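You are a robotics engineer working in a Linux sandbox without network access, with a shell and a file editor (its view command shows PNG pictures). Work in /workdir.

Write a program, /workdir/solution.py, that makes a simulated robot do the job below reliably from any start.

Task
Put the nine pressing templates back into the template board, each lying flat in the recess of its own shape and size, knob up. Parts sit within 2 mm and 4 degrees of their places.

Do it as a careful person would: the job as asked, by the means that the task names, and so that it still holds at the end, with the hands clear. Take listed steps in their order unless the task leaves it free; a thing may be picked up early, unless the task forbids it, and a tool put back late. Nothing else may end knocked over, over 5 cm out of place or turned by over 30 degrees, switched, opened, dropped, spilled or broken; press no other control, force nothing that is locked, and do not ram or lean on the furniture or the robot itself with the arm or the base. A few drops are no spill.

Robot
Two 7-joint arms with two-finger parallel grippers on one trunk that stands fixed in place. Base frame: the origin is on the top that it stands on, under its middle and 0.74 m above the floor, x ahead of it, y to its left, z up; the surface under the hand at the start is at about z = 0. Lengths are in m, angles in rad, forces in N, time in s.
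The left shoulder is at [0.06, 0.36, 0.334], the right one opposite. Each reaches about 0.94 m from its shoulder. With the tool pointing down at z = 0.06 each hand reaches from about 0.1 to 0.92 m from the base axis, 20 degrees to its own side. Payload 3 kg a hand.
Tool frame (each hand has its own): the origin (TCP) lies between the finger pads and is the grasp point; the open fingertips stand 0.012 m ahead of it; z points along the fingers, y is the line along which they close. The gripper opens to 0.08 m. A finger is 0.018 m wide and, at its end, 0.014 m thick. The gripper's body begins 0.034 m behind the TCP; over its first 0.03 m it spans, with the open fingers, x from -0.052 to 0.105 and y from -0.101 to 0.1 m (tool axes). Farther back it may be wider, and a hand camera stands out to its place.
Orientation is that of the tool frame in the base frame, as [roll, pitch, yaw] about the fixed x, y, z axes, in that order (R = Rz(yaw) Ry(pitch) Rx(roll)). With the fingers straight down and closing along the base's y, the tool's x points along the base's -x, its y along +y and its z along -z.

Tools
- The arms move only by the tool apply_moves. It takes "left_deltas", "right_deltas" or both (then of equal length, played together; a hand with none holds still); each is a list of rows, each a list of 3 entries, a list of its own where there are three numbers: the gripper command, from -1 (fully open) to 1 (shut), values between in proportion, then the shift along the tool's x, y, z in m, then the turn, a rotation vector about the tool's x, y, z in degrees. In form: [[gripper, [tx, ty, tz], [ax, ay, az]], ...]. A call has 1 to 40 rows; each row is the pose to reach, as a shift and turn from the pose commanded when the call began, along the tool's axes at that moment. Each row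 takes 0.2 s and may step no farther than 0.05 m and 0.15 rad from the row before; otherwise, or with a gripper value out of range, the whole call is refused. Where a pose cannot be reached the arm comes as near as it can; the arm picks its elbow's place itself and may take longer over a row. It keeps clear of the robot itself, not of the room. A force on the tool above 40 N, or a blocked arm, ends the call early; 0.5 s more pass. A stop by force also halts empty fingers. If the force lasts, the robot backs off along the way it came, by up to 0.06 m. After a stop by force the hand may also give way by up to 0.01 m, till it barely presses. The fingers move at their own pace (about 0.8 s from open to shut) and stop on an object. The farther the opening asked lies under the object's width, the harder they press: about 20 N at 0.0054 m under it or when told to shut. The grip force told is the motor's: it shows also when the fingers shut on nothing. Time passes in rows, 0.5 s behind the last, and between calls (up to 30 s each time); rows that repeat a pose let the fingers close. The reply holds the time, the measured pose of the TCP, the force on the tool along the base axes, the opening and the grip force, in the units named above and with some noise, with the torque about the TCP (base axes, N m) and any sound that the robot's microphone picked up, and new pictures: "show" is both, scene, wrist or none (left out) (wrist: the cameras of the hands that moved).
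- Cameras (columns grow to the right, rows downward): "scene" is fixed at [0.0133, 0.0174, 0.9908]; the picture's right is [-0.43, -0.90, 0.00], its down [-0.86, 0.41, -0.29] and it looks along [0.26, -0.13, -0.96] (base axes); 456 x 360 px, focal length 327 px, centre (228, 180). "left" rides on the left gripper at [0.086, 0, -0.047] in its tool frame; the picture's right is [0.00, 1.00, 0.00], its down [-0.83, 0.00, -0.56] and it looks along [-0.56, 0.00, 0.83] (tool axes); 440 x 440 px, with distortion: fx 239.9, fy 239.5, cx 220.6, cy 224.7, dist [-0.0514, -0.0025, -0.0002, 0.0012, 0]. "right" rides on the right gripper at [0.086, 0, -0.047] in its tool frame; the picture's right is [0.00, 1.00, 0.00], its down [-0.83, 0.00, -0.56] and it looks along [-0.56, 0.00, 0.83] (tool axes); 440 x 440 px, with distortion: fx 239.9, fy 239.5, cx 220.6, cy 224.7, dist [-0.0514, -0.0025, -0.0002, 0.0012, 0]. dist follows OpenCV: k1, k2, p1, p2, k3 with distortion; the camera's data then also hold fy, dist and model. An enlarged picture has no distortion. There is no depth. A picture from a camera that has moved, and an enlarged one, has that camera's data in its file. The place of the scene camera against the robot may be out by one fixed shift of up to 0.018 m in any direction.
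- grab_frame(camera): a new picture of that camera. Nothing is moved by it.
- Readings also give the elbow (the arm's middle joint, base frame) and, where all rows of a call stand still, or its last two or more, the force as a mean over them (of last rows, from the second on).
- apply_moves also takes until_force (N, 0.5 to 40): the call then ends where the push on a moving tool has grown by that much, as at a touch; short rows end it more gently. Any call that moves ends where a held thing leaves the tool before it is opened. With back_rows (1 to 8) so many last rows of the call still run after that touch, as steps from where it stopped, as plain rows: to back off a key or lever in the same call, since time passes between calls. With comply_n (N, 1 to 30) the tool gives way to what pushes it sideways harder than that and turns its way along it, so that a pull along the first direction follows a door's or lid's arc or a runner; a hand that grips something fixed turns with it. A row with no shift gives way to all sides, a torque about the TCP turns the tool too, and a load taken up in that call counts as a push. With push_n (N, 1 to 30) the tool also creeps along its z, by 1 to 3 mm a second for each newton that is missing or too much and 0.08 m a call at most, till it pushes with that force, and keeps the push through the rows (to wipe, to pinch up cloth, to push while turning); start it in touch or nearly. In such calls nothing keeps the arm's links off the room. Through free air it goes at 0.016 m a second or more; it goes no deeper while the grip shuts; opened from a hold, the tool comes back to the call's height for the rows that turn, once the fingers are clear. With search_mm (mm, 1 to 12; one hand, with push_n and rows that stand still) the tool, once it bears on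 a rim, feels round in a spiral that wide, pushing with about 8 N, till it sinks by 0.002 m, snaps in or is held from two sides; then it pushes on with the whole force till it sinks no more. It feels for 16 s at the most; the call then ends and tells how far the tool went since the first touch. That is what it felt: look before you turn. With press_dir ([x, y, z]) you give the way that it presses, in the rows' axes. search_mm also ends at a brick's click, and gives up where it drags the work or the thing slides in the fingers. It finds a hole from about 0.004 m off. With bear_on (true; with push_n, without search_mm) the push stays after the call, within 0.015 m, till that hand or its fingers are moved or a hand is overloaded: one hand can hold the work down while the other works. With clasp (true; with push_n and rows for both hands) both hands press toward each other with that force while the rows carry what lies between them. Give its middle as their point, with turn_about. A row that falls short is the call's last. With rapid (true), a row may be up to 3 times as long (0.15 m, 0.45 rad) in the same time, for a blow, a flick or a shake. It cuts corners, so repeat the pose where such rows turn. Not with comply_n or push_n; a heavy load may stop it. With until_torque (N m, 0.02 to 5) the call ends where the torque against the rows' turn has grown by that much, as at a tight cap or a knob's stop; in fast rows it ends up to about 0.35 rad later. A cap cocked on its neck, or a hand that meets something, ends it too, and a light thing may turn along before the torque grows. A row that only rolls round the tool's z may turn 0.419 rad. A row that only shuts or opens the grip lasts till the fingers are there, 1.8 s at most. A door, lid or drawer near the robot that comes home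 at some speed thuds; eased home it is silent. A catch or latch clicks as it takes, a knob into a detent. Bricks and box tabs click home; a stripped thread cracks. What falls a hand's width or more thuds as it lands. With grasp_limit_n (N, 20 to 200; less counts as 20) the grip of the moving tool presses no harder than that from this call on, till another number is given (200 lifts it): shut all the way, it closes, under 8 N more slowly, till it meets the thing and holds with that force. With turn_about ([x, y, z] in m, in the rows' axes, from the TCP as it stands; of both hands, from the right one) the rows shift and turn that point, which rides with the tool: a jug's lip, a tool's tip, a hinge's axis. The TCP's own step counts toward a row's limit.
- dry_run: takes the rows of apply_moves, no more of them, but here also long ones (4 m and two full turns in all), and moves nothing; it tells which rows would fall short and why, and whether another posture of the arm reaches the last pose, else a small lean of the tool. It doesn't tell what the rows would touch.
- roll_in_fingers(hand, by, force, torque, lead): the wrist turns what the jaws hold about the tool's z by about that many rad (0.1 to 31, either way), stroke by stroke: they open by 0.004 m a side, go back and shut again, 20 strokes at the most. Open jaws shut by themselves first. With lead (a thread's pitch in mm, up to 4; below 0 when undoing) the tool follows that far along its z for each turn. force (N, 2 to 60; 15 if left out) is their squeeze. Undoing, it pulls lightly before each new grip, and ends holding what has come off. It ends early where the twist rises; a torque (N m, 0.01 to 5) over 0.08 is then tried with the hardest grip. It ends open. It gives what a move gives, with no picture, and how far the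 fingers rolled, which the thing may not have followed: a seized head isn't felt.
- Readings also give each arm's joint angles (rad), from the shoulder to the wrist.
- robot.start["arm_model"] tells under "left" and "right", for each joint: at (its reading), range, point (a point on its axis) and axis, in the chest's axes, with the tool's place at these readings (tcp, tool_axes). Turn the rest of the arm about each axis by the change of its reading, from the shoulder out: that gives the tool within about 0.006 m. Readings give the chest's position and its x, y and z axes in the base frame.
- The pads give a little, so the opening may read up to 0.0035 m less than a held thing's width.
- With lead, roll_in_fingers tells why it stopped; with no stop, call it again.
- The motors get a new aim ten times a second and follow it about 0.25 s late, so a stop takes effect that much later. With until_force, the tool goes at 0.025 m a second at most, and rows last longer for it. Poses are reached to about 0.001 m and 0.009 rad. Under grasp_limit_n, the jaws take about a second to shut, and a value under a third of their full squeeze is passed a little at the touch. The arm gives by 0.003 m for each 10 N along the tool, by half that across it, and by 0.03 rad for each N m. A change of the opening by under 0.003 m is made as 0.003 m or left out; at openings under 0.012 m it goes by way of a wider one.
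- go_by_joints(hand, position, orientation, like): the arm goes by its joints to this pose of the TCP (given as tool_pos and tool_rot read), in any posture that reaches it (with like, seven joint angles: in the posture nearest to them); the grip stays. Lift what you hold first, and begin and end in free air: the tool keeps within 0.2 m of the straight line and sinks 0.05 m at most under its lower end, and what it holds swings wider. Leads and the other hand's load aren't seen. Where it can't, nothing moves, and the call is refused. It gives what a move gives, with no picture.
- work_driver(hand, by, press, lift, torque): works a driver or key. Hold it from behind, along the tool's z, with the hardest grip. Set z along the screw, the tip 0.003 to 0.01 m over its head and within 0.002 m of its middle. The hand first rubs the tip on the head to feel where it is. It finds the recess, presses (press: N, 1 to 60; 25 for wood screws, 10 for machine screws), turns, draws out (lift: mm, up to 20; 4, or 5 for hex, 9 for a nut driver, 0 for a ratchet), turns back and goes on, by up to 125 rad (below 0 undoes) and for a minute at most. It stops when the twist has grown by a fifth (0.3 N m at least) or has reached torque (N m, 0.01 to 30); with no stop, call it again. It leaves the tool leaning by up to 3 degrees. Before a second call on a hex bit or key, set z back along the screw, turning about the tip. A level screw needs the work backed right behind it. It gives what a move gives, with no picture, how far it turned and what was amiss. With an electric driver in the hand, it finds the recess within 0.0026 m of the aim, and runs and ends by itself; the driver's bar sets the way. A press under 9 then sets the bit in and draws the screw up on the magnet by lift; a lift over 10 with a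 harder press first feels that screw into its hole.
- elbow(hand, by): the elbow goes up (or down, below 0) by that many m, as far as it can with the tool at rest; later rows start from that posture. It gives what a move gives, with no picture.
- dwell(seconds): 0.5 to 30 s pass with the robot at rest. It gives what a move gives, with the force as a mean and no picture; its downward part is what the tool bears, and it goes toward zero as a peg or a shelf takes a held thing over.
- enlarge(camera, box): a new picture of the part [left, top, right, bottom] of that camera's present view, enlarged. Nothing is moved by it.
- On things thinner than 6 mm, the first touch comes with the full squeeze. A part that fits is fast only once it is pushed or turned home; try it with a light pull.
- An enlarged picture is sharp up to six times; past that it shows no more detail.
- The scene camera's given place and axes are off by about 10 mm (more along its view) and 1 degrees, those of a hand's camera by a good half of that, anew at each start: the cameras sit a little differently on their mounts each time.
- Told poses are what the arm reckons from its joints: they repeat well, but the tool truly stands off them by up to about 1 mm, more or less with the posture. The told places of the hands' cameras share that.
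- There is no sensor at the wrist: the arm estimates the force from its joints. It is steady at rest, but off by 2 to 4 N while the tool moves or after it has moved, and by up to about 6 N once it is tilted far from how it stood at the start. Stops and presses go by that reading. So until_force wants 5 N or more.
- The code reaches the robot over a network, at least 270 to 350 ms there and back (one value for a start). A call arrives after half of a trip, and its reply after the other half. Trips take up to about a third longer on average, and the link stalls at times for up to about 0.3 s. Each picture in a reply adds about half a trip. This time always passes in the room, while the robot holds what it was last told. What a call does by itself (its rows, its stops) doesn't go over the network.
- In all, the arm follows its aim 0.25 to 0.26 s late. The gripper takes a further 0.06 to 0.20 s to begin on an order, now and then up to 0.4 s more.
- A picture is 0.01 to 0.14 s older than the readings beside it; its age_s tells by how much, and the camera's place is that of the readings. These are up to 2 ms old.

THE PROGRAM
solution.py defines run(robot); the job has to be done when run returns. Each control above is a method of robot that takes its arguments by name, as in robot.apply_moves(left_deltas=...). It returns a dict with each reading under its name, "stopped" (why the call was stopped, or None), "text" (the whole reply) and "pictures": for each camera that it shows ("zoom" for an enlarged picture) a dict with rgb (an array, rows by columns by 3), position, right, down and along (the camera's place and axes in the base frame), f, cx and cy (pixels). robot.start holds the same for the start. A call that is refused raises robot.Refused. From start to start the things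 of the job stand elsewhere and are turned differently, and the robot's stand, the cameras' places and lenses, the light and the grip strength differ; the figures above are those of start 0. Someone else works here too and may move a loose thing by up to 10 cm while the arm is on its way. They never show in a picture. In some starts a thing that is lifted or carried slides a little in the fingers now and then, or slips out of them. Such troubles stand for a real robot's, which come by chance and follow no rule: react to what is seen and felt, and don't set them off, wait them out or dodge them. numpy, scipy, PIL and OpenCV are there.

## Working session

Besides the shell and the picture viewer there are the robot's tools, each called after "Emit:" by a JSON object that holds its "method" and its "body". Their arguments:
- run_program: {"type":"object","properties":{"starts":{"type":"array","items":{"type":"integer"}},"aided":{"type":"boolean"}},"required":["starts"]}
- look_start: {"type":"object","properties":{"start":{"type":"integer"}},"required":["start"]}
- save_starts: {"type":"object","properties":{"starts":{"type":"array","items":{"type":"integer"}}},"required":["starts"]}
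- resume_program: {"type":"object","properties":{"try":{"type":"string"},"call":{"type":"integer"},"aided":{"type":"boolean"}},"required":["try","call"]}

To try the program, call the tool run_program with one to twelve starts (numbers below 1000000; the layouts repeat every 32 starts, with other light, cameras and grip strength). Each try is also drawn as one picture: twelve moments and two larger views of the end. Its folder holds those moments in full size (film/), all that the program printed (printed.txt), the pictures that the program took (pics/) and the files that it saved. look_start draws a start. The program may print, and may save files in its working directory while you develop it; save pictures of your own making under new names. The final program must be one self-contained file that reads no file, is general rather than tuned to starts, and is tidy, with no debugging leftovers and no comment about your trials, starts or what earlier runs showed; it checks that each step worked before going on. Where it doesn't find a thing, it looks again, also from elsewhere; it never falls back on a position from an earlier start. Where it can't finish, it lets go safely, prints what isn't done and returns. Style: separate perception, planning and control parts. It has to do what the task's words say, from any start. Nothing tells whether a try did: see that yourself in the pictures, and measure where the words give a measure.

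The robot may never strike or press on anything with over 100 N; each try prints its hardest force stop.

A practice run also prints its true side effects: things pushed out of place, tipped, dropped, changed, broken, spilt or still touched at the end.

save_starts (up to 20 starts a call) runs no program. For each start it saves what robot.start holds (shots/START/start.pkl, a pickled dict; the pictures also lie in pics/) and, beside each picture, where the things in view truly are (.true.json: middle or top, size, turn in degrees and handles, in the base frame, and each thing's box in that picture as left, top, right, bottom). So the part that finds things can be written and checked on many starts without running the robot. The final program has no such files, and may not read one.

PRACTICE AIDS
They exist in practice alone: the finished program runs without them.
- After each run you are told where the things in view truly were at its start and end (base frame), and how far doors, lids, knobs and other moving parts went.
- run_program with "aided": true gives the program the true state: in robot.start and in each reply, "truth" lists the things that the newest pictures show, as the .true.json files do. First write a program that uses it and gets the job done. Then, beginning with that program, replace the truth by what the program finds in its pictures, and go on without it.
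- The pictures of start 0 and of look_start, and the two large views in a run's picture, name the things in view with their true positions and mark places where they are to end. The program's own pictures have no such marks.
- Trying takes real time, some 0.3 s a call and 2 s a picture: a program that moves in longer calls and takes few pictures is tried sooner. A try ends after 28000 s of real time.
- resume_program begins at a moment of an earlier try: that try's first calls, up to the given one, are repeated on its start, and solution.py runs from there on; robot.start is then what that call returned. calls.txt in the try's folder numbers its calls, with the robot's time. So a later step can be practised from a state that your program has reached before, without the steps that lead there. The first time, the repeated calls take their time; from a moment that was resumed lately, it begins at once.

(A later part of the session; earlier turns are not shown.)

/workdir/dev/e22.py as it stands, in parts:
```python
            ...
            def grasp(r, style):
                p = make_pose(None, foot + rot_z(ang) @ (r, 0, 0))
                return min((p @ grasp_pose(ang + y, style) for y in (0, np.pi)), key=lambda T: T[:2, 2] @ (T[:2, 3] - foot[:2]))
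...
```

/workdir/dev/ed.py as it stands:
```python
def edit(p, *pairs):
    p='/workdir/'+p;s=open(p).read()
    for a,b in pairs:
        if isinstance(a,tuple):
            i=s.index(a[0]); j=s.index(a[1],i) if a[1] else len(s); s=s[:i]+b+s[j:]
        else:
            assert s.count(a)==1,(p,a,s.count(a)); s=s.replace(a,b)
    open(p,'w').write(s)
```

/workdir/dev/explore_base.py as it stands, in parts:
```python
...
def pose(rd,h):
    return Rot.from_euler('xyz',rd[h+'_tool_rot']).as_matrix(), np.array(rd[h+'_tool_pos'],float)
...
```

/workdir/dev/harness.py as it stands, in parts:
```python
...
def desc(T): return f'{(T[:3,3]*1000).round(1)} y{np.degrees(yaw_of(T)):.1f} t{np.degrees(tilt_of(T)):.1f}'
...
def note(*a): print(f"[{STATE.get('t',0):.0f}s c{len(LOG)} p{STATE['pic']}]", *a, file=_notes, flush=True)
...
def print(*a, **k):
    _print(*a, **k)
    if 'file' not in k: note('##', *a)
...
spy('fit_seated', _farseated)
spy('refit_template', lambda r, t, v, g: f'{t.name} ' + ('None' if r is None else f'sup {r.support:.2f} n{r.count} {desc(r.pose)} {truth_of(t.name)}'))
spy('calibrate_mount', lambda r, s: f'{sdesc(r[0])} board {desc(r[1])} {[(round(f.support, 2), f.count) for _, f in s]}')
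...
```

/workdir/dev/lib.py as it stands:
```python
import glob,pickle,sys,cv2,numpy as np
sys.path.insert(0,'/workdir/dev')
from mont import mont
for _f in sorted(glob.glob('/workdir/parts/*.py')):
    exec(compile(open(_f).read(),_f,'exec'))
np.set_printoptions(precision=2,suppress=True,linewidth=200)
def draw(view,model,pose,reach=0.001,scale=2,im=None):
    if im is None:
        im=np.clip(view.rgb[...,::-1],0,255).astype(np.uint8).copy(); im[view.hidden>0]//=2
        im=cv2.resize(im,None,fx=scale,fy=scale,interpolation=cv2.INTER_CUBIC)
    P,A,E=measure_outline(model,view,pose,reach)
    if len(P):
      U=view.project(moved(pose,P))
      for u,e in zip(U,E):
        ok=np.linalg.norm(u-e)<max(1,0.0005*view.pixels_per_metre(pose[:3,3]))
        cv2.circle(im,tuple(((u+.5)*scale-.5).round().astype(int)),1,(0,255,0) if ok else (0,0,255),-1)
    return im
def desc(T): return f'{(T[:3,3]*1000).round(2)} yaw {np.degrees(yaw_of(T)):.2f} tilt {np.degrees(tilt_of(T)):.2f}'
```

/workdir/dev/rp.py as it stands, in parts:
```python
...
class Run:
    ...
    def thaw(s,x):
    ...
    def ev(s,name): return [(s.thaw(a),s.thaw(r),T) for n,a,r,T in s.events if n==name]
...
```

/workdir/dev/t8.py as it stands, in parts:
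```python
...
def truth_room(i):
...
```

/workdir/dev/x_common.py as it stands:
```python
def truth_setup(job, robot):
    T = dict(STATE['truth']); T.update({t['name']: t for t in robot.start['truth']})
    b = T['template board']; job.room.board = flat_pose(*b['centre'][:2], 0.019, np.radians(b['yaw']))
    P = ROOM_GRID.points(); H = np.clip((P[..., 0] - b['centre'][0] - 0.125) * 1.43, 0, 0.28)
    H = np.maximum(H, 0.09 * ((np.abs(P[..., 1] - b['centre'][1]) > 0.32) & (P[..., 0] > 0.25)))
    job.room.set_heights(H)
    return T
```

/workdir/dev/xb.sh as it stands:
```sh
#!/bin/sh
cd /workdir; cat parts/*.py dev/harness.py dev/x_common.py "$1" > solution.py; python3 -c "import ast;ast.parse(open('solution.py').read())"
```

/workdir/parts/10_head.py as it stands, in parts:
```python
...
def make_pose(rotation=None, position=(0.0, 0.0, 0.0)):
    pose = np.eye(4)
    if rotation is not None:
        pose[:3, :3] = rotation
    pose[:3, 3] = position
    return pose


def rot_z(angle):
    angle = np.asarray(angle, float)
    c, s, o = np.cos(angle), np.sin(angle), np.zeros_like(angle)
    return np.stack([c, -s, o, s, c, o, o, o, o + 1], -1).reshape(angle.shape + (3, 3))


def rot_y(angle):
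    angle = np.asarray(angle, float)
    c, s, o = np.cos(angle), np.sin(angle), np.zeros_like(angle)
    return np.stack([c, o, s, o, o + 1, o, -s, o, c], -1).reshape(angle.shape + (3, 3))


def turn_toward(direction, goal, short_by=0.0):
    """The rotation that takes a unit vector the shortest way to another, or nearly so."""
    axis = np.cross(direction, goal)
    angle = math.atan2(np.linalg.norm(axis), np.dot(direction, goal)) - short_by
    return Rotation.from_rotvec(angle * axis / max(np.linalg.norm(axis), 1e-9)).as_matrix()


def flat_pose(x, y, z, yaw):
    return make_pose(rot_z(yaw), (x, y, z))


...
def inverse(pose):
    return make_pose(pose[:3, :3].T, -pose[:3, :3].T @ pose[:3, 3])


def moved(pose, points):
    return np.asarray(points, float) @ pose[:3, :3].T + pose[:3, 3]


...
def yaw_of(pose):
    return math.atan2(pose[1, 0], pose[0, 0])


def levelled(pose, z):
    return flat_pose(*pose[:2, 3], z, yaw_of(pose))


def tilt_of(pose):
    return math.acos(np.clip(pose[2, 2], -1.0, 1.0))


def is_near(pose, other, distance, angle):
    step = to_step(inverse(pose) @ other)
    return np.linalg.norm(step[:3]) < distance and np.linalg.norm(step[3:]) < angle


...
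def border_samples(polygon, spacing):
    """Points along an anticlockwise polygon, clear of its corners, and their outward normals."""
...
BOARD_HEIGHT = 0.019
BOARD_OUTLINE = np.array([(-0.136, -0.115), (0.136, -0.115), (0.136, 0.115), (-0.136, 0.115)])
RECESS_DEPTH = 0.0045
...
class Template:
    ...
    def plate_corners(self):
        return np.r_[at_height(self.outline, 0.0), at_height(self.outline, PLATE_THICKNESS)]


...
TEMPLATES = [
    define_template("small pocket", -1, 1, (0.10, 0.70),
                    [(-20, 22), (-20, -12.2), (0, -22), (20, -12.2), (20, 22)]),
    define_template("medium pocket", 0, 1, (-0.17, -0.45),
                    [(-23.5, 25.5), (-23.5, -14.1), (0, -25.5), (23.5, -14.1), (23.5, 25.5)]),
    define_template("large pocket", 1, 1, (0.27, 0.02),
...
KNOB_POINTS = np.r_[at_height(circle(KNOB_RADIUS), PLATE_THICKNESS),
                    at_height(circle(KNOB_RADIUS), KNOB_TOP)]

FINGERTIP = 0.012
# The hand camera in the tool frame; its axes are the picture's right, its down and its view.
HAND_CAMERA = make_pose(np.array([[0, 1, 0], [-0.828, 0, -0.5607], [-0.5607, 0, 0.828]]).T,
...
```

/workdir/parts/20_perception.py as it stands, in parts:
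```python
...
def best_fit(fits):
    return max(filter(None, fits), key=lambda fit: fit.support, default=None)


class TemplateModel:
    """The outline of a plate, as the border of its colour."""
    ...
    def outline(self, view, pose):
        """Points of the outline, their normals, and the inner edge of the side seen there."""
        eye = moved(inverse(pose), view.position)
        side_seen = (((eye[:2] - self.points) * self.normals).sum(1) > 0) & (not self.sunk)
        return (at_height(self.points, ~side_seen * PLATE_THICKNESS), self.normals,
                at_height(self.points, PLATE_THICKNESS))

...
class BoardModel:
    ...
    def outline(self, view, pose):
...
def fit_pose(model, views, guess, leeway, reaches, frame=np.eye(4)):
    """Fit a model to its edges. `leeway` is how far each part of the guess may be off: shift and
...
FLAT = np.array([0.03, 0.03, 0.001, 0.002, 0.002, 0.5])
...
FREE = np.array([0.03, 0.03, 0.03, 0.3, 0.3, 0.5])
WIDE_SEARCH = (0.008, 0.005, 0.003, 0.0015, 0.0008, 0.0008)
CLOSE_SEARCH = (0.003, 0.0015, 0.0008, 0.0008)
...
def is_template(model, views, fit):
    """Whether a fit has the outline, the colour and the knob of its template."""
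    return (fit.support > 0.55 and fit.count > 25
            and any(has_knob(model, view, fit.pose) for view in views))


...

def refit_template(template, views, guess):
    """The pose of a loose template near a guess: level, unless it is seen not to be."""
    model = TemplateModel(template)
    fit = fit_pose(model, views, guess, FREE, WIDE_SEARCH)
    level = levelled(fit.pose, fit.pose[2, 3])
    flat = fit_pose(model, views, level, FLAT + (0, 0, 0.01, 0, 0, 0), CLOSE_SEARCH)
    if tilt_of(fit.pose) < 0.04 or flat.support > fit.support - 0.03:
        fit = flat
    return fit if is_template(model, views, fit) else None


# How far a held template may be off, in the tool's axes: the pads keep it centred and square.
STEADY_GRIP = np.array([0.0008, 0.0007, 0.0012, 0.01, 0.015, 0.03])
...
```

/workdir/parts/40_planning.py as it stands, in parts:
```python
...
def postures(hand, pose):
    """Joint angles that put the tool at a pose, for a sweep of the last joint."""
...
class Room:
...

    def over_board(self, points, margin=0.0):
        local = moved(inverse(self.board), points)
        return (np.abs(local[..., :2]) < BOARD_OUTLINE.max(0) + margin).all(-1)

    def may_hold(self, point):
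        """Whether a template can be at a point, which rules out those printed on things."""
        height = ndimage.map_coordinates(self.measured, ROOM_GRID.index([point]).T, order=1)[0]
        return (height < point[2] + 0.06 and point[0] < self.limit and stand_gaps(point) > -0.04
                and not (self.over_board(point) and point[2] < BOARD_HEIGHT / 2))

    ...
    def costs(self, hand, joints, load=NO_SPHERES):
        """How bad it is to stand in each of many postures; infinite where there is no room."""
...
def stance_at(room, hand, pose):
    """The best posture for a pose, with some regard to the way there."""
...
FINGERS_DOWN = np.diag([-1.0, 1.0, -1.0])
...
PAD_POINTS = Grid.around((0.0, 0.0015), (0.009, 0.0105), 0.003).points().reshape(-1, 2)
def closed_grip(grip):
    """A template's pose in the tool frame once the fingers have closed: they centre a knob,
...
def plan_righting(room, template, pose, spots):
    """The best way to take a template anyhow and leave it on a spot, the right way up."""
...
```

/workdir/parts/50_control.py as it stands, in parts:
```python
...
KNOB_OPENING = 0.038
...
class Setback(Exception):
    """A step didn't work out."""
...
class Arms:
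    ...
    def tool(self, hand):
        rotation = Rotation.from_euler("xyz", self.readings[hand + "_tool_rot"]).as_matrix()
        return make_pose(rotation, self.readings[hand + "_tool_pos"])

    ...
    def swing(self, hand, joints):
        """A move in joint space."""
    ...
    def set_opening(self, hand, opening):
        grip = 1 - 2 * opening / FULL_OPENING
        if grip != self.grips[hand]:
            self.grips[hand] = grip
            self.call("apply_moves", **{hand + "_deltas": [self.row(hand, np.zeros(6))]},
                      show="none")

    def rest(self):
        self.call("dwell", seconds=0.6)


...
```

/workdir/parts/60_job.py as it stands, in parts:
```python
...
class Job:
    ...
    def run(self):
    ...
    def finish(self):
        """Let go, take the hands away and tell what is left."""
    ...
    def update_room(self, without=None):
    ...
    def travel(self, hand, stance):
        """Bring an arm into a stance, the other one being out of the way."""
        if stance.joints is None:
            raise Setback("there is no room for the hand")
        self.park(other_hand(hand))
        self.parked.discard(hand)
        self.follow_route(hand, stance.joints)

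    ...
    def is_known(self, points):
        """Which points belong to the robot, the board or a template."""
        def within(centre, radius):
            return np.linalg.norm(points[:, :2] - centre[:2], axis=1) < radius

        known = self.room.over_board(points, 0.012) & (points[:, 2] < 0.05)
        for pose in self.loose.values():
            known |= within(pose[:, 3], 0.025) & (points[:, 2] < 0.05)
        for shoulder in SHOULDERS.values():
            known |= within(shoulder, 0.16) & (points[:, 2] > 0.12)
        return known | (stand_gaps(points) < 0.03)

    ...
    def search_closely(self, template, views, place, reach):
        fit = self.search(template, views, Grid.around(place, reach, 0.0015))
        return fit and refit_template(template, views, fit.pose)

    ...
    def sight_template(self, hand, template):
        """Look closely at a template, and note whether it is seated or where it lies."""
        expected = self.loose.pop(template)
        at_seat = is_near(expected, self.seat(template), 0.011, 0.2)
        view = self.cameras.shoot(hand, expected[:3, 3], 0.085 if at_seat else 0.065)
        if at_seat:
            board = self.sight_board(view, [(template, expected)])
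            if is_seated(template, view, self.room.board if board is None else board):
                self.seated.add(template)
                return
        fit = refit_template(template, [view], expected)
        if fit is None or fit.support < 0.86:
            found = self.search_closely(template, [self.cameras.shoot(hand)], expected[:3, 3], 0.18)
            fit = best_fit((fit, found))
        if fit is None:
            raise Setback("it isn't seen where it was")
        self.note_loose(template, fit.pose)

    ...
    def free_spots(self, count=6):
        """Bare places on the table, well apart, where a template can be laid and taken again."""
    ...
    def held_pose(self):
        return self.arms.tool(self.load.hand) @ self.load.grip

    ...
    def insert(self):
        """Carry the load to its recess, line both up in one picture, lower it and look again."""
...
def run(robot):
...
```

View /workdir/view/a.png

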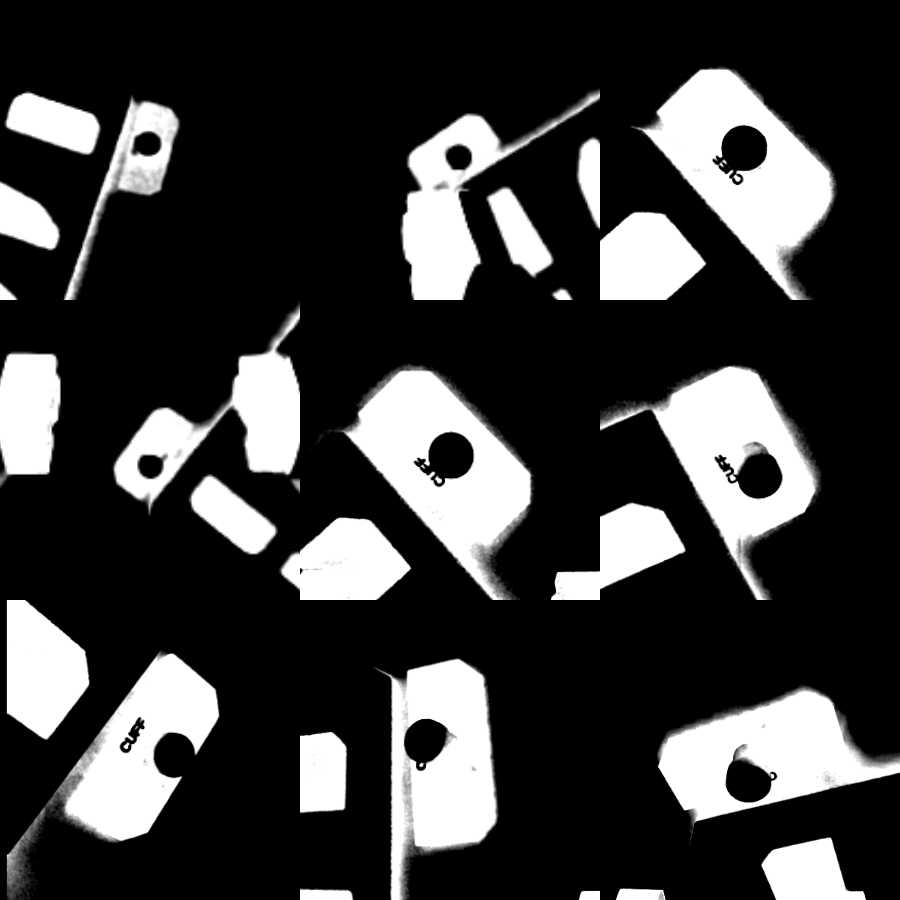

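```bash
cd /workdir; grep -n "over_board\|refit_template" parts/*.py dev/harness.py | cut -c1-170; python3 - <<'EOF'
import sys; sys.path.insert(0,'dev')
from ed import edit
edit('parts/10_head.py',('''FINGERTIP = 0.012
''','''
def over_board(board, points, margin=0.0):
    local = moved(inverse(board), points)
    return (np.abs(local[..., :2]) < BOARD_OUTLINE.max(0) + margin).all(-1)


FINGERTIP = 0.012
'''))
edit('parts/40_planning.py',(('    def over_board(self','    def may_hold('),''),('self.over_board(point)','over_board(self.board, point)'))
s=open('parts/60_job.py').read().replace('self.room.over_board(','over_board(self.room.board, ').replace('refit_template(template, views, fit.pose)','refit_template(template, views, fit.pose, self.room.board)').replace('refit_template(template, [view], expected)','refit_template(template, [view], expected, self.room.board)');open('parts/60_job.py','w').write(s)
edit('parts/20_perception.py',(('def refit_template(','# How far a held template may be off'),'''def refit_template(template, views, guess, board):
    """The pose of a loose template near a guess: flat on the table or the board, unless it is
    seen not to be."""
    model = TemplateModel(template)
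    free = fit_pose(model, views, guess, FREE, WIDE_SEARCH)
    place = free.pose[:3, 3]
    sight = place - views[0].position
    levels = (BOARD_HEIGHT, BOARD_HEIGHT - RECESS_DEPTH) if over_board(board, place) else (0.0,)
    flat = best_fit(fit_pose(model, views, flat_pose(*(place + sight * (z - place[2]) / sight[2]),
                                                     yaw_of(free.pose)), FLAT, CLOSE_SEARCH)
                    for z in levels)
    fit = flat if flat.support > free.support - (0.03 if free.support > 0.9 else 0.08) else free
    return fit if is_template(model, views, fit) else None


'''))
edit('dev/harness.py',("lambda r, t, v, g: f'{t.name} ' + ('None'","lambda r, t, v, g, b: f'{t.name} ' + ('None'"))
EOF
cd dev; python3 e31.py | cut -c1-150; cat > e32.py <<'EOF'
from e31 import *
for n in sys.argv[1:]:
    R=Run(n);board=[R.thaw(a) for k,a,r,T in R.events if k=='survey'][0][1]
    for (t,views,g,*_),r,T in R.ev('refit_template'):
        f=refit_template(t,views,g,board);tr=T.get(t.name+' template')
        if (f is None)!=(r is None) or f and (not is_near(f.pose,r.pose,0.0007,0.01) or tilt_of(f.pose)>0.02): print(n,t.name,views[0].id,r and (desc(r.pose),round(r.support,2)),f and (desc(f.pose),round(f.support,2)),tr and (tr['centre'],tr.get('tilt')))
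EOF
python3 e32.py 15_0 15_24 15_6 17_12 17_13 17_20 17_6 18_24
```

```text
parts/20_perception.py:459:def refit_template(template, views, guess):
parts/40_planning.py:192:    def over_board(self, points, margin=0.0):
parts/40_planning.py:200:                and not (self.over_board(point) and point[2] < BOARD_HEIGHT / 2))
parts/60_job.py:276:        known = self.room.over_board(points, 0.012) & (points[:, 2] < 0.05)
parts/60_job.py:323:        return fit and refit_template(template, views, fit.pose)
parts/60_job.py:328:        return self.room.over_board(place, 0.04) or ndimage.map_coordinates(self.bare, around,
parts/60_job.py:414:        fit = refit_template(template, [view], expected)
dev/harness.py:56:        if not owner and name in ('fit_grip', 'is_seated', 'fit_seated', 'refit_template', 'calibrate_mount', 'fit_silhouettes'): EVENTS.append((name, b
dev/harness.py:75:spy('refit_template', lambda r, t, v, g: f'{t.name} ' + ('None' if r is None else f'sup {r.support:.2f} n{r.count} {desc(r.pose)} {truth_of(t.name)}'))
{'right': array([0.04, 0.08, 0.  ]), 'left': array([0.05, 0.11, 0.  ])}
137 [[0.403, 0.363, 0.019], [0.06, 0.011, 0.019], [0.531, -0.03, 0.019], [0.234, 0.222, 0.019], [0.45, 0.275, 0.019], [0.532, -0.109, 0.019], [0.528, 
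137 ('[313.49  24.78   0.29] yaw -175.06 tilt 0.00', 0.6461538461538462)
150 [[0.313, 0.026, -0.0], [0.231, 0.225, 0.019], [0.052, 0.26, 0.019], [0.523, 0.318, 0.019], [0.558, 0.101, 0.019], [0.529, -0.002, 0.019], [0.528, 
150 None
151 None
159 [[0.315, 0.026, 0.001], [0.325, 0.025, 0.019], [0.477, 0.012, 0.019], [0.469, 0.282, 0.019], [0.567, 0.1, 0.019], [0.574, 0.058, 0.019], [0.531, 0
159 ('[314.2   25.74   0.15] yaw -175.17 tilt 0.00', 0.6850393700787402)
160 ('[313.47  24.33   0.38] yaw -175.63 tilt 0.00', 0.7307692307692307)
161 ('[313.81  24.36   0.19] yaw -175.74 tilt 0.00', 0.6923076923076923)
162 ('[313.76  23.52   2.01] yaw -176.06 tilt 3.67', 0.8780487804878049)
163 ('[313.63  25.12   1.06] yaw -175.35 tilt 5.12', 0.8943089430894309)
164 ('[313.26  25.18   0.56] yaw -173.21 tilt 0.01', 0.5948275862068966)
(138, 139, 140, 141) ('[313.88  24.7    0.21] yaw -175.57 tilt 2.54', 0.6432038834951457)
(151, 152, 153, 154) ('[313.5   24.34   0.93] yaw -175.65 tilt 0.01', 0.6270161290322581)
(160, 161, 162, 163) ('[313.5   24.38   0.61] yaw -175.66 tilt 0.03', 0.6693548387096774)
15_24 cuff 45 ('[ 301.43 -360.78    0.55] yaw 67.37 tilt 6.28', 0.97) ('[ 301.43 -360.78    0.55] yaw 67.37 tilt 6.28', 0.97) ([0.301, -0.36, 0.012], 0)
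15_24 cuff 75 ('[321.77 -50.02  13.45] yaw -88.54 tilt 0.00', 0.7) ('[321.88 -50.16  14.2 ] yaw -88.43 tilt 0.00', 0.62) ([0.322, -0.05, 0.026], 0)
15_24 cuff 76 None ('[322.61 -50.83  16.23] yaw -88.33 tilt 0.00', 0.9) ([0.322, -0.05, 0.026], 0)
15_6 small pocket 28 ('[ 203.16 -643.97   -0.9 ] yaw 60.60 tilt 0.00', 1.0) ('[ 203.81 -644.08   -0.27] yaw 60.64 tilt 0.00', 1.0) ([0.206, -0.644, 0.012], 0)
15_6 cuff 45 ('[ 555.09 -683.76    2.39] yaw 47.45 tilt 3.28', 0.85) ('[ 555.09 -683.76    2.39] yaw 47.45 tilt 3.28', 0.85) ([0.555, -0.685, 0.012], 0)
15_6 cuff 46 ('[ 554.4  -684.44    2.09] yaw 46.61 tilt 0.00', 0.95) ('[ 554.2  -684.49    1.39] yaw 46.61 tilt 0.01', 0.95) ([0.555, -0.685, 0.012], 0)
15_6 placket 65 ('[ 164.24 -258.09    1.07] yaw 143.49 tilt 0.03', 1.0) ('[ 163.86 -258.17    0.43] yaw 143.49 tilt 0.04', 1.0) ([0.164, -0.258, 0.012], 0)
17_12 medium pocket 44 ('[414.11 -23.75  14.41] yaw -71.11 tilt 0.01', 1.0) ('[414.49 -21.96  11.61] yaw -71.32 tilt 1.15', 0.69) ([0.414, -0.023, 0.025], 0)
17_12 cuff 60 None ('[ 242.64 -364.61   16.28] yaw -90.16 tilt 3.41', 0.95) ([0.244, -0.365, 0.026], 0)
17_12 cuff 63 ('[ 244.14 -365.49   19.02] yaw -90.67 tilt 6.94', 0.82) ('[ 244.14 -365.49   19.02] yaw -90.67 tilt 6.94', 0.82) ([0.244, -0.365, 0.026], 0)
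17_12 cuff 64 ('[ 245.37 -366.22   22.14] yaw -90.98 tilt 5.29', 0.94) ('[ 245.45 -365.8    20.56] yaw -91.36 tilt 0.00', 0.98) ([0.244, -0.365, 0.026], 0)
17_12 cuff 65 None ('[ 243.87 -364.5    17.48] yaw -90.62 tilt 3.46', 1.0) ([0.244, -0.365, 0.026], 0)
17_12 cuff 70 ('[ 245.05 -366.19   22.25] yaw -90.85 tilt 5.14', 0.95) ('[ 245.24 -365.86   20.51] yaw -91.42 tilt 0.00', 0.97) ([0.244, -0.365, 0.026], 0)
17_12 cuff 71 None ('[ 244.43 -365.14   18.  ] yaw -91.70 tilt 4.19', 0.99) ([0.244, -0.365, 0.026], 0)
17_12 cuff 75 ('[ 243.89 -360.94   21.45] yaw 88.52 tilt 0.00', 0.58) ('[ 243.93 -359.91   20.96] yaw 88.50 tilt 0.00', 0.6) ([0.244, -0.365, 0.026], 0)
17_12 cuff 76 ('[ 245.23 -365.53   22.01] yaw -91.43 tilt 0.00', 0.9) ('[ 245.39 -365.78   20.55] yaw -91.25 tilt 0.00', 0.95) ([0.244, -0.365, 0.026], 0)
17_12 cuff 77 None ('[ 243.54 -364.09   16.92] yaw -90.36 tilt 3.47', 0.99) ([0.244, -0.365, 0.026], 0)
17_12 cuff 145 None ('[ 243.35 -364.4    16.6 ] yaw -90.18 tilt 3.56', 0.96) ([0.244, -0.365, 0.026], 0)
17_12 cuff 148 ('[ 244.25 -365.57   19.05] yaw -90.51 tilt 7.32', 0.84) ('[ 244.25 -365.57   19.05] yaw -90.51 tilt 7.32', 0.84) ([0.244, -0.365, 0.026], 0)
17_12 cuff 149 ('[ 245.27 -366.28   22.08] yaw -90.90 tilt 5.45', 0.95) ('[ 245.36 -365.85   20.55] yaw -91.38 tilt 0.00', 0.98) ([0.244, -0.365, 0.026], 0)
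17_12 cuff 150 None ('[ 243.81 -364.48   17.53] yaw -90.76 tilt 3.59', 1.0) ([0.244, -0.365, 0.026], 0)
17_12 cuff 153 None ('[ 244.   -365.33   17.64] yaw -91.90 tilt 4.17', 0.9) ([0.244, -0.365, 0.026], 0)
17_12 cuff 158 None ('[ 244.51 -363.9    18.31] yaw -90.26 tilt 4.63', 0.88) ([0.244, -0.365, 0.026], 0)
17_12 cuff 164 ('[ 245.1  -365.84   21.79] yaw -91.37 tilt 0.00', 0.89) ('[ 245.28 -365.87   20.57] yaw -91.40 tilt 0.00', 0.98) ([0.244, -0.365, 0.026], 0)
17_12 cuff 276 None ('[ 244.02 -364.71   17.33] yaw -90.90 tilt 3.78', 0.97) ([0.244, -0.365, 0.026], 0)
17_12 cuff 280 ('[ 245.1  -366.25   21.65] yaw -90.93 tilt 4.53', 0.98) ('[ 245.19 -365.83   20.64] yaw -91.34 tilt 0.00', 0.95) ([0.244, -0.365, 0.026], 0)
17_12 cuff 281 None ('[ 244.17 -364.74   17.64] yaw -91.26 tilt 4.00', 0.98) ([0.244, -0.365, 0.026], 0)
17_12 cuff 286 None ('[ 244.52 -364.05   17.94] yaw -89.68 tilt 4.78', 0.91) ([0.244, -0.365, 0.026], 0)
17_12 cuff 289 None ('[ 244.37 -363.9    18.2 ] yaw -89.85 tilt 4.70', 0.93) ([0.244, -0.365, 0.026], 0)
17_13 cuff 26 ('[ 414.86 -325.69    4.38] yaw -49.47 tilt 0.00', 0.78) ('[ 413.51 -325.45    1.37] yaw -50.36 tilt 0.00', 0.72) ([0.413, -0.325, 0.012], 0)
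17_13 cuff 27 ('[ 414.17 -325.32    3.47] yaw -50.24 tilt 0.01', 0.92) ('[ 412.7  -324.2     1.49] yaw -50.35 tilt 0.01', 0.83) ([0.413, -0.325, 0.012], 0)
17_6 cuff 42 ('[ 554.69 -684.15    2.43] yaw 47.47 tilt 3.23', 0.82) ('[ 553.32 -685.07    1.02] yaw 46.63 tilt 0.00', 0.74) ([0.555, -0.685, 0.012], 0)
17_6 cuff 43 ('[ 554.11 -684.76    2.27] yaw 46.58 tilt 0.00', 0.98) ('[ 553.9  -684.81    1.5 ] yaw 46.58 tilt 0.01', 0.96) ([0.555, -0.685, 0.012], 0)
17_6 placket 58 ('[ 321.01 -666.29    0.33] yaw 80.11 tilt 0.01', 0.99) ('[ 321.51 -666.47    1.68] yaw 80.05 tilt 6.60', 1.0) ([0.322, -0.667, 0.012], 0)
18_24 flap 48 ('[ 428.05 -205.38   19.46] yaw -52.58 tilt 8.23', 1.0) ('[ 428.05 -205.38   19.46] yaw -52.58 tilt 8.23', 1.0) ([0.428, -0.206, 0.031], 0)
18_24 cuff 151 ('[315.51  24.47   8.98] yaw -175.98 tilt 0.00', 0.58) None ([0.314, 0.024, 0.012], 0)
18_24 placket 177 ('[ 362.29 -125.77   21.4 ] yaw 33.36 tilt 0.00', 0.98) ('[ 362.05 -125.11   22.33] yaw 32.18 tilt 2.41', 0.98) ([0.363, -0.126, 0.031], 0)
18_24 medium pocket 185 ('[512.31  29.29   2.2 ] yaw 64.63 tilt 0.00', 0.9) ('[512.33  29.65   0.38] yaw 64.44 tilt 0.00', 0.97) ([0.512, 0.029, 0.012], 0)
18_24 large pocket 202 ('[520.06 -70.1   15.26] yaw 83.61 tilt 29.40', 0.97) ('[520.06 -70.1   15.26] yaw 83.61 tilt 29.40', 0.97) ([0.526, -0.07, 0.025], 30)
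18_24 large pocket 206 ('[520.18 -70.38  15.43] yaw 83.64 tilt 29.41', 0.97) ('[520.18 -70.38  15.43] yaw 83.64 tilt 29.41', 0.97) ([0.526, -0.07, 0.025], 30)
18_24 large pocket 314 ('[520.19 -70.31  15.35] yaw 83.60 tilt 29.38', 0.98) ('[520.19 -70.31  15.35] yaw 83.60 tilt 29.38', 0.98) ([0.526, -0.07, 0.025], 30)
```

```bash
cd /workdir; python3 - <<'EOF'
import sys; sys.path.insert(0,'dev')
from ed import edit
edit('parts/20_perception.py',(('def refit_template(','# How far a held template may be off'),'''def refit_template(template, views, guess, board):
    """The pose of a loose template near a guess: flat on the table or the board, unless it is
    seen not to be."""
    model = TemplateModel(template)
    free = fit_pose(model, views, guess, FREE, WIDE_SEARCH)
    place, levels, bias = free.pose[:3, 3], (0.0,), 0.1
    if over_board(board, place):
        levels, bias = (BOARD_HEIGHT, BOARD_HEIGHT - RECESS_DEPTH), 0.03
    sight = place - views[0].position
    guesses = [flat_pose(*(place + sight * (z - place[2]) / sight[2]), yaw_of(free.pose))
               for z in levels] + [levelled(guess, z) for z in levels]
    flat = best_fit(fit_pose(model, views, start, FLAT, CLOSE_SEARCH) for start in guesses)
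    fit = flat if flat.support > free.support - bias else free
    return fit if is_template(model, views, fit) else None


'''))
EOF
cd dev; python3 e32.py 15_0 15_24 15_6 17_12 17_13 17_20 17_6 18_24 | grep -v "17_12 cuff"
cat > e33.py <<'EOF'
from t8 import *
from scipy.spatial import ConvexHull
def rests(t):
    P=np.r_[t.plate_corners(),KNOB_POINTS];h=ConvexHull(P);com=np.r_[t.outline.mean(0)*0.5,0.005];out=[]
    for eq,sx in zip(h.equations,h.simplices):
        n=eq[:3]
        if 0.05<n[2]<0.95 and not any(n@o>0.98 for o in out):
            on=P[np.abs(P@n+eq[3])<3e-4];
            if (on[:,2]<0.005).sum()>=2: out.append(n)
    for n in out:
        R=turn_toward(n,(0,0,-1.));yield make_pose(R,(0,0,-(P@R.T)[:,2].min()))
if __name__=='__main__':
  rng=np.random.default_rng(0)
  for i in map(int,sys.argv[1:]):
    r,poses=truth_room(i);spots=[flat_pose(*q[:2,3],0,0) for u,q in poses.items()][:6]
    for t in TEMPLATES:
        for p in list(rests(t))[:8]:
            q=list(poses.values())[rng.integers(len(poses))][:2,3];pose=flat_pose(*q,0,rng.uniform(0,6.3))@p;t0=time.time()
            tr=plan_righting(r,t,pose,spots)
            if tr.hand is None: print(t.name,f'{np.degrees(tilt_of(pose)):.0f} NONE',q);continue
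            g=closed_grip(inverse(tr.grasp));tool=pose@tr.grasp;pad=moved(inverse(g),np.c_[PAD_POINTS[:,0],0*PAD_POINTS[:,0],PAD_POINTS[:,1]])
            pts,nr=border_samples(t.outline,0.01);cov=(pad[:,:2]@nr.T<(pts*nr).sum(1)).all(1).mean()
            print(t.name[:8].ljust(8),f'{np.degrees(tilt_of(pose)):.0f} cost {tr.cost:.1f} {tr.hand} tooltilt {180-np.degrees(tilt_of(tool)):.0f} z {tool[2,3]*1000:.0f} slack {np.degrees(np.arccos(min(1,abs(tr.grasp[2,1])))):.0f} cov {cov:.2f} place {tr.grasp[:2,3]*1000} rel tilt {np.degrees(tilt_of(tr.spot)):.0f} fall {moved(tr.spot,t.plate_corners())[:,2].min()*1000:.0f} {time.time()-t0:.1f}s')
EOF
python3 e33.py 0
```

```text
15_24 cuff 45 ('[ 301.43 -360.78    0.55] yaw 67.37 tilt 6.28', 0.97) ('[ 300.65 -360.47    0.54] yaw 67.40 tilt 0.01', 0.9) ([0.301, -0.36, 0.012], 0)
15_24 cuff 75 ('[321.77 -50.02  13.45] yaw -88.54 tilt 0.00', 0.7) ('[321.47 -50.01  12.97] yaw -88.66 tilt 4.98', 0.69) ([0.322, -0.05, 0.026], 0)
15_24 cuff 76 None ('[322.61 -50.83  16.23] yaw -88.33 tilt 0.00', 0.9) ([0.322, -0.05, 0.026], 0)
15_6 small pocket 28 ('[ 203.16 -643.97   -0.9 ] yaw 60.60 tilt 0.00', 1.0) ('[ 203.81 -644.08   -0.27] yaw 60.64 tilt 0.00', 1.0) ([0.206, -0.644, 0.012], 0)
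15_6 cuff 45 ('[ 555.09 -683.76    2.39] yaw 47.45 tilt 3.28', 0.85) ('[ 555.09 -683.76    2.39] yaw 47.45 tilt 3.28', 0.85) ([0.555, -0.685, 0.012], 0)
15_6 cuff 46 ('[ 554.4  -684.44    2.09] yaw 46.61 tilt 0.00', 0.95) ('[ 554.2  -684.49    1.39] yaw 46.61 tilt 0.01', 0.95) ([0.555, -0.685, 0.012], 0)
15_6 placket 65 ('[ 164.24 -258.09    1.07] yaw 143.49 tilt 0.03', 1.0) ('[ 163.86 -258.17    0.43] yaw 143.49 tilt 0.04', 1.0) ([0.164, -0.258, 0.012], 0)
17_12 medium pocket 44 ('[414.11 -23.75  14.41] yaw -71.11 tilt 0.01', 1.0) ('[414.49 -21.96  11.61] yaw -71.32 tilt 1.15', 0.69) ([0.414, -0.023, 0.025], 0)
17_13 cuff 26 ('[ 414.86 -325.69    4.38] yaw -49.47 tilt 0.00', 0.78) ('[ 412.72 -324.37    1.76] yaw -50.28 tilt 0.03', 0.79) ([0.413, -0.325, 0.012], 0)
17_13 cuff 27 ('[ 414.17 -325.32    3.47] yaw -50.24 tilt 0.01', 0.92) ('[ 412.7  -324.2     1.49] yaw -50.35 tilt 0.01', 0.83) ([0.413, -0.325, 0.012], 0)
17_6 cuff 42 ('[ 554.69 -684.15    2.43] yaw 47.47 tilt 3.23', 0.82) ('[ 553.32 -685.07    1.02] yaw 46.63 tilt 0.00', 0.74) ([0.555, -0.685, 0.012], 0)
17_6 cuff 43 ('[ 554.11 -684.76    2.27] yaw 46.58 tilt 0.00', 0.98) ('[ 553.9  -684.81    1.5 ] yaw 46.58 tilt 0.01', 0.96) ([0.555, -0.685, 0.012], 0)
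18_24 flap 48 ('[ 428.05 -205.38   19.46] yaw -52.58 tilt 8.23', 1.0) ('[ 428.05 -205.38   19.46] yaw -52.58 tilt 8.23', 1.0) ([0.428, -0.206, 0.031], 0)
18_24 cuff 151 ('[315.51  24.47   8.98] yaw -175.98 tilt 0.00', 0.58) None ([0.314, 0.024, 0.012], 0)
18_24 cuff 164 ('[313.38  25.35   1.07] yaw -173.26 tilt 0.01', 0.6) ('[313.42  24.21   1.01] yaw -175.77 tilt 0.00', 0.67) ([0.314, 0.024, 0.012], 0)
18_24 placket 177 ('[ 362.29 -125.77   21.4 ] yaw 33.36 tilt 0.00', 0.98) ('[ 362.05 -125.11   22.33] yaw 32.18 tilt 2.41', 0.98) ([0.363, -0.126, 0.031], 0)
18_24 medium pocket 185 ('[512.31  29.29   2.2 ] yaw 64.63 tilt 0.00', 0.9) ('[512.33  29.65   0.38] yaw 64.44 tilt 0.00', 0.97) ([0.512, 0.029, 0.012], 0)
18_24 large pocket 202 ('[520.06 -70.1   15.26] yaw 83.61 tilt 29.40', 0.97) ('[520.06 -70.1   15.26] yaw 83.61 tilt 29.40', 0.97) ([0.526, -0.07, 0.025], 30)
18_24 large pocket 206 ('[520.18 -70.38  15.43] yaw 83.64 tilt 29.41', 0.97) ('[520.18 -70.38  15.43] yaw 83.64 tilt 29.41', 0.97) ([0.526, -0.07, 0.025], 30)
18_24 large pocket 314 ('[520.19 -70.31  15.35] yaw 83.60 tilt 29.38', 0.98) ('[520.19 -70.31  15.35] yaw 83.60 tilt 29.38', 0.98) ([0.526, -0.07, 0.025], 30)Traceback (most recent call last):
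  File "/workdir/dev/e33.py", line 15, in <module>
    r,poses=truth_room(i);spots=[flat_pose(*q[:2,3],0,0) for u,q in poses.items()][:6]
            ~~~~~~~~~~^^^
  File "/workdir/dev/t8.py", line 5, in truth_room
    T=things(i);P=ROOM_GRID.points();H=np.zeros(ROOM_GRID.shape)
  File "/workdir/dev/layouts.py", line 8, in things
    for t in json.load(open(f'shots/{i}/pics/000_{c}.true.json'))['things']: seen.setdefault(t['name'],t)
                       ~~~~^^^^^^^^^^^^^^^^^^^^^^^^^^^^^^^^^^^^^
FileNotFoundError: [Errno 2] No such file or directory: 'shots/0/pics/000_scene.true.json'
```

```bash
cd /workdir; python3 dev/e33.py 0
```

```text
small po 121 cost 0.2 right tooltilt 31 z 39 slack 0 cov 0.38 place [-24.   0.] rel tilt 50 fall 4 0.9s
small po 125 cost 2.4 right tooltilt 30 z 39 slack 9 cov 0.40 place [  4.   -23.75] rel tilt 50 fall 0 0.8s
small po 121 cost 1.1 right tooltilt 34 z 37 slack 0 cov 0.50 place [21.77 11.75] rel tilt 50 fall 2 0.9s
small po 120 cost 2.8 left tooltilt 33 z 39 slack 0 cov 0.52 place [ 6.86 23.09] rel tilt 50 fall 3 0.6s
small pocket 120 NONE [0.1  0.04]
medium p 128 cost 2.1 right tooltilt 29 z 40 slack 9 cov 0.50 place [-26.   0.] rel tilt 50 fall 0 0.7s
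medium p 131 cost 0.4 right tooltilt 41 z 39 slack 0 cov 0.56 place [  0. -24.] rel tilt 50 fall 0 0.9s
medium p 128 cost 4.9 left tooltilt 42 z 38 slack 0 cov 0.50 place [ 23.63 -11.03] rel tilt 50 fall 0 0.8s
medium p 127 cost 2.2 right tooltilt 45 z 41 slack 0 cov 0.50 place [23.27 19.04] rel tilt 50 fall 0 0.5s
medium p 127 cost 2.5 left tooltilt 39 z 43 slack 0 cov 0.56 place [-19.36  22.91] rel tilt 50 fall 0 0.8s
large po 134 cost 3.0 left tooltilt 26 z 43 slack 17 cov 0.50 place [-30.   0.] rel tilt 50 fall 0 0.6s
large pocket 136 NONE [0.56 0.1 ]
large po 134 cost 2.9 left tooltilt 26 z 41 slack 17 cov 0.50 place [28. -0.] rel tilt 50 fall 0 0.6s
large po 132 cost 0.7 right tooltilt 42 z 47 slack 0 cov 0.50 place [17.42 31.57] rel tilt 50 fall 0 0.6s
large po 132 cost 2.9 left tooltilt 34 z 46 slack 9 cov 0.50 place [-16.55  29.77] rel tilt 50 fall 0 0.7s
red coll 141 cost 3.9 left tooltilt 44 z 42 slack 9 cov 0.52 place [30.96 -8.32] rel tilt 50 fall 0 0.5s
red coll 119 cost 2.2 right tooltilt 29 z 35 slack 0 cov 0.50 place [ 18. -20.] rel tilt 50 fall 8 0.8s
red coll 116 cost 1.0 right tooltilt 26 z 38 slack 0 cov 0.50 place [14.55 19.09] rel tilt 50 fall 6 1.3s
red coll 133 cost 3.0 left tooltilt 37 z 43 slack 9 cov 0.50 place [-32.19   1.94] rel tilt 50 fall 0 1.0s
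red coll 109 cost 0.3 right tooltilt 19 z 35 slack 0 cov 0.48 place [17.49 19.34] rel tilt 50 fall 10 1.3s
round po 132 cost 1.4 right tooltilt 44 z 41 slack 0 cov 0.50 place [-27.13  -6.93] rel tilt 50 fall 0 1.2s
round po 132 cost 0.4 right tooltilt 42 z 41 slack 0 cov 0.50 place [-0. 28.] rel tilt 50 fall 0 1.0s
round po 132 cost 1.3 left tooltilt 42 z 41 slack 0 cov 0.50 place [  0. -28.] rel tilt 50 fall 0 1.2s
round po 135 cost 1.1 right tooltilt 37 z 42 slack 9 cov 0.50 place [27.11 13.  ] rel tilt 50 fall 0 1.0s
round po 136 cost 4.6 right tooltilt 55 z 34 slack 17 cov 0.50 place [27.08  7.12] rel tilt 50 fall 0 0.6s
round po 132 cost 13.0 left tooltilt 22 z 40 slack 34 cov 0.52 place [26.21  9.86] rel tilt 50 fall 0 0.5s
round pocket 135 NONE [0.1  0.04]
round po 136 cost 1.6 right tooltilt 37 z 44 slack 9 cov 0.50 place [-14.31  28.62] rel tilt 50 fall 0 1.2s
green co 133 cost 1.9 right tooltilt 37 z 40 slack 9 cov 0.52 place [26.7  -2.69] rel tilt 50 fall 0 1.0s
green co 116 cost 1.0 right tooltilt 29 z 41 slack 0 cov 0.50 place [-21.95  17.38] rel tilt 50 fall 0 1.1s
green co 141 cost 1.5 right tooltilt 43 z 41 slack 9 cov 0.52 place [-30.  -0.] rel tilt 50 fall 0 1.0s
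green co 109 cost 0.3 right tooltilt 19 z 35 slack 0 cov 0.52 place [-17.49  19.34] rel tilt 50 fall 10 1.4s
green co 119 cost 0.3 right tooltilt 29 z 35 slack 0 cov 0.50 place [-18. -20.] rel tilt 50 fall 8 1.4s
cuff     144 cost 4.7 left tooltilt 39 z 44 slack 17 cov 0.52 place [-36.85   9.51] rel tilt 50 fall 0 0.8s
cuff     112 cost 0.1 right tooltilt 22 z 32 slack 0 cov 0.50 place [-20. -18.] rel tilt 50 fall 12 1.2s
cuff     144 cost 4.9 right tooltilt 40 z 43 slack 17 cov 0.50 place [35.38 -6.97] rel tilt 50 fall 0 0.9s
cuff     139 cost 1.6 right tooltilt 41 z 43 slack 9 cov 0.52 place [28.28 16.97] rel tilt 50 fall 0 0.8s
cuff     139 cost 3.1 left tooltilt 41 z 43 slack 9 cov 0.52 place [-29.7   15.56] rel tilt 50 fall 0 0.7s
cuff     112 cost 0.2 right tooltilt 22 z 32 slack 0 cov 0.50 place [20. 18.] rel tilt 50 fall 12 1.6s
placket  144 cost 4.3 left tooltilt 40 z 42 slack 17 cov 0.50 place [33.93  4.54] rel tilt 50 fall 0 0.9s
placket  134 cost 4.1 right tooltilt 54 z 38 slack 17 cov 0.50 place [-19.7  -14.42] rel tilt 50 fall 17 1.2s
placket  101 cost 2.1 right tooltilt 50 z 25 slack 0 cov 0.50 place [23.49 12.65] rel tilt 50 fall 0 1.0s
placket  134 cost 0.7 right tooltilt 44 z 43 slack 0 cov 0.52 place [-30.22  11.43] rel tilt 50 fall 0 1.0s
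placket  101 cost 0.1 right tooltilt 11 z 26 slack 0 cov 0.50 place [-20. -14.] rel tilt 50 fall 18 1.4s
flap     140 cost 2.3 right tooltilt 33 z 44 slack 17 cov 0.50 place [-34.   2.] rel tilt 50 fall 0 0.9s
flap     112 cost 1.9 right tooltilt 24 z 25 slack 0 cov 0.54 place [22.38 -9.75] rel tilt 50 fall 10 0.8s
flap     113 cost 2.0 right tooltilt 6 z 38 slack 17 cov 0.50 place [20.15 17.72] rel tilt 50 fall 7 1.4s
flap     140 cost 4.6 left tooltilt 24 z 44 slack 26 cov 0.50 place [34.  2.] rel tilt 50 fall 0 1.0s
flap     113 cost 2.4 right tooltilt 53 z 25 slack 0 cov 0.50 place [17.9  17.88] rel tilt 50 fall 5 0.9s
```

```bash
cd /workdir; cat > dev/e34.py <<'EOF'
RNG = np.random.default_rng(1)
ROUNDS = 1
class Dropper(Job):
    dropped = set()
    def insert(self):
        load = self.load
        if load.template in self.dropped:
            return super().insert()
        self.dropped.add(load.template); self.update_room()
        spots = self.free_spots()
        for _ in range(400):
            if RNG.random() < 0.25: p = moved(self.room.board, np.r_[RNG.uniform(-1, 1, 2) * (0.1, 0.08), 0.0]) + (0, 0, 0.015)
            else: p = spots[RNG.integers(len(spots))][:3, 3]
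            R = rot_z(RNG.uniform(0, 6.3)) @ FINGERS_DOWN
            pose = make_pose(R @ rot_y(1.15), p + (0, 0, 0.11)); end = make_pose(R @ rot_y(RNG.uniform(1.45, 1.6)), p + (0, 0, 0.085))
            st = stance_at(self.room, load.hand, pose)
            if st.cost < 4:
                q = postures(load.hand, end)
                if len(q):
                    q = q[np.abs(q - st.joints).max(1).argmin()]
                    if np.abs(q - st.joints).max() < 0.6 and np.isfinite(self.room.costs(load.hand, q[None])[0]): break
        else:
            return super().insert()
        self.travel(load.hand, st)
        self.arms.swing(load.hand, q)
        note('TEST DROP', load.template.name, desc(self.held_pose()))
        self.arms.set_opening(load.hand, KNOB_OPENING); self.arms.rest()
        self.load = None
        self.arms.swing(load.hand, st.joints)
        raise Setback('test drop')
def _run(robot):
    global RNG
    RNG = np.random.default_rng(int(robot.start['left_tool_pos'][0] * 1e4))
    job = Dropper(robot)
    try: job.run()
    except Setback as s: print('Stopped early', s)
    finally: job.finish()
EOF
sh dev/xb.sh dev/e34.py; cat dev/sum.sh
```

```text
#!/bin/sh
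# summary of runs: sh dev/sum.sh 017
cd /workdir
for d in runs/$1_start*; do echo "== $d: $(grep -c 'in its recess' $d/notes.txt) seated, $(tail -1 $d/notes.txt | cut -c1-90)"; grep -E '##|REFUSED|DRY|Traceback|Error|spot \[|None \(|False|posture off' $d/notes.txt | grep -vE 'in its recess|spot None|All templates' | cut -c1-${2:-150}; done
```

Emit:
{"method": "run_program", "body": {"starts": [0], "aided": true}}

```text
start 0: the program ran to its end; ended at 1573 s after 895 calls; force stops 0; side effects: none; picture: runs/019_start0/film.png
truly, at the start (base frame, m): template board middle [0.4, -0.115, 0.01], turned -90.0 degrees; cuff template middle [0.354, -0.315, 0.012], turned -165.0 degrees; placket template middle [0.245, -0.125, 0.012], turned 82.0 degrees; flap template middle [0.206, -0.008, 0.012], turned -30.0 degrees; red collar template middle [0.258, -0.39, 0.012], turned 43.0 degrees; round pocket template middle [0.102, 0.039, 0.012], turned 98.0 degrees; green collar template middle [0.197, 0.103, 0.012], turned 108.0 degrees; small pocket template middle [0.167, -0.143, 0.012], turned -160.0 degrees; medium pocket template middle [0.556, 0.099, 0.012], turned -55.0 degrees; large pocket template middle [0.381, -0.401, 0.012], turned 159.0 degrees; brass punch middle [0.498, -0.5, 0.038], turned -90.0 degrees; black punch middle [0.498, -0.55, 0.038], turned -90.0 degrees; black die middle [0.446, -0.5, 0.024], turned -90.0 degrees; punch block middle [0.472, -0.525, 0.012], turned -90.0 degrees; brass die middle [0.446, -0.55, 0.024], turned -90.0 degrees; template leaflet middle [0.64, -0.163, 0.133], turned -90.0 degrees
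truly, at the end (base frame, m): template board middle [0.4, -0.115, 0.01], turned -90.0 degrees; cuff template middle [0.326, -0.027, 0.026], turned -90.0 degrees; placket template middle [0.315, -0.304, 0.01], turned -94.0 degrees; flap template middle [0.326, -0.203, 0.026], turned -90.0 degrees; red collar template middle [0.399, -0.028, 0.026], turned -90.0 degrees; round pocket template middle [0.4, -0.115, 0.026], turned -90.0 degrees; green collar template middle [0.399, -0.202, 0.026], turned -90.0 degrees; small pocket template middle [0.475, -0.027, 0.026], turned -90.0 degrees; medium pocket template middle [0.647, 0.136, 0.012], turned -55.0 degrees; large pocket template middle [0.474, -0.202, 0.026], turned -90.0 degrees; black punch middle [0.498, -0.55, 0.038], turned -90.0 degrees; brass punch middle [0.498, -0.5, 0.038], turned -90.0 degrees; brass die middle [0.446, -0.55, 0.024], turned -90.0 degrees; black die middle [0.446, -0.5, 0.024], turned -90.0 degrees; punch block middle [0.472, -0.525, 0.012], turned -90.0 degrees; slug pan middle [0.345, -0.614, 0.007], turned -96.0 degrees
green collar: test drop
green collar: the hand didn't get to its place
green collar: the fingers are empty
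green collar: it has left the fingers
green collar: the fingers are empty
green collar: it has left the fingers
green collar: no route was found
green collar: in its recess
large pocket: no route was found
large pocket: in its recess
cuff: test drop
cuff: the move was stopped: stopped in row 6 (right hand): the held thing left the tool; the commanded pose is now the measured one
cuff: it has left the fingers
cuff: in its recess
flap: test drop
flap: in its recess
placket: test drop
placket: it isn't seen where it was
placket: it doesn't lie where it was seen before
placket: it doesn't lie where it was seen before
placket: it isn't seen where it was
small pocket: test drop
small pocket: in its recess
red collar: test drop
red collar: it doesn't lie where it was seen before
red collar: the fingers are empty
red collar: it has left the fingers
red collar: in its recess
medium pocket: it doesn't lie where it was seen before
medium pocket: no way to take it was found
round pocket: test drop
round pocket: in its recess
Not done: medium pocket, cuff, placket
```

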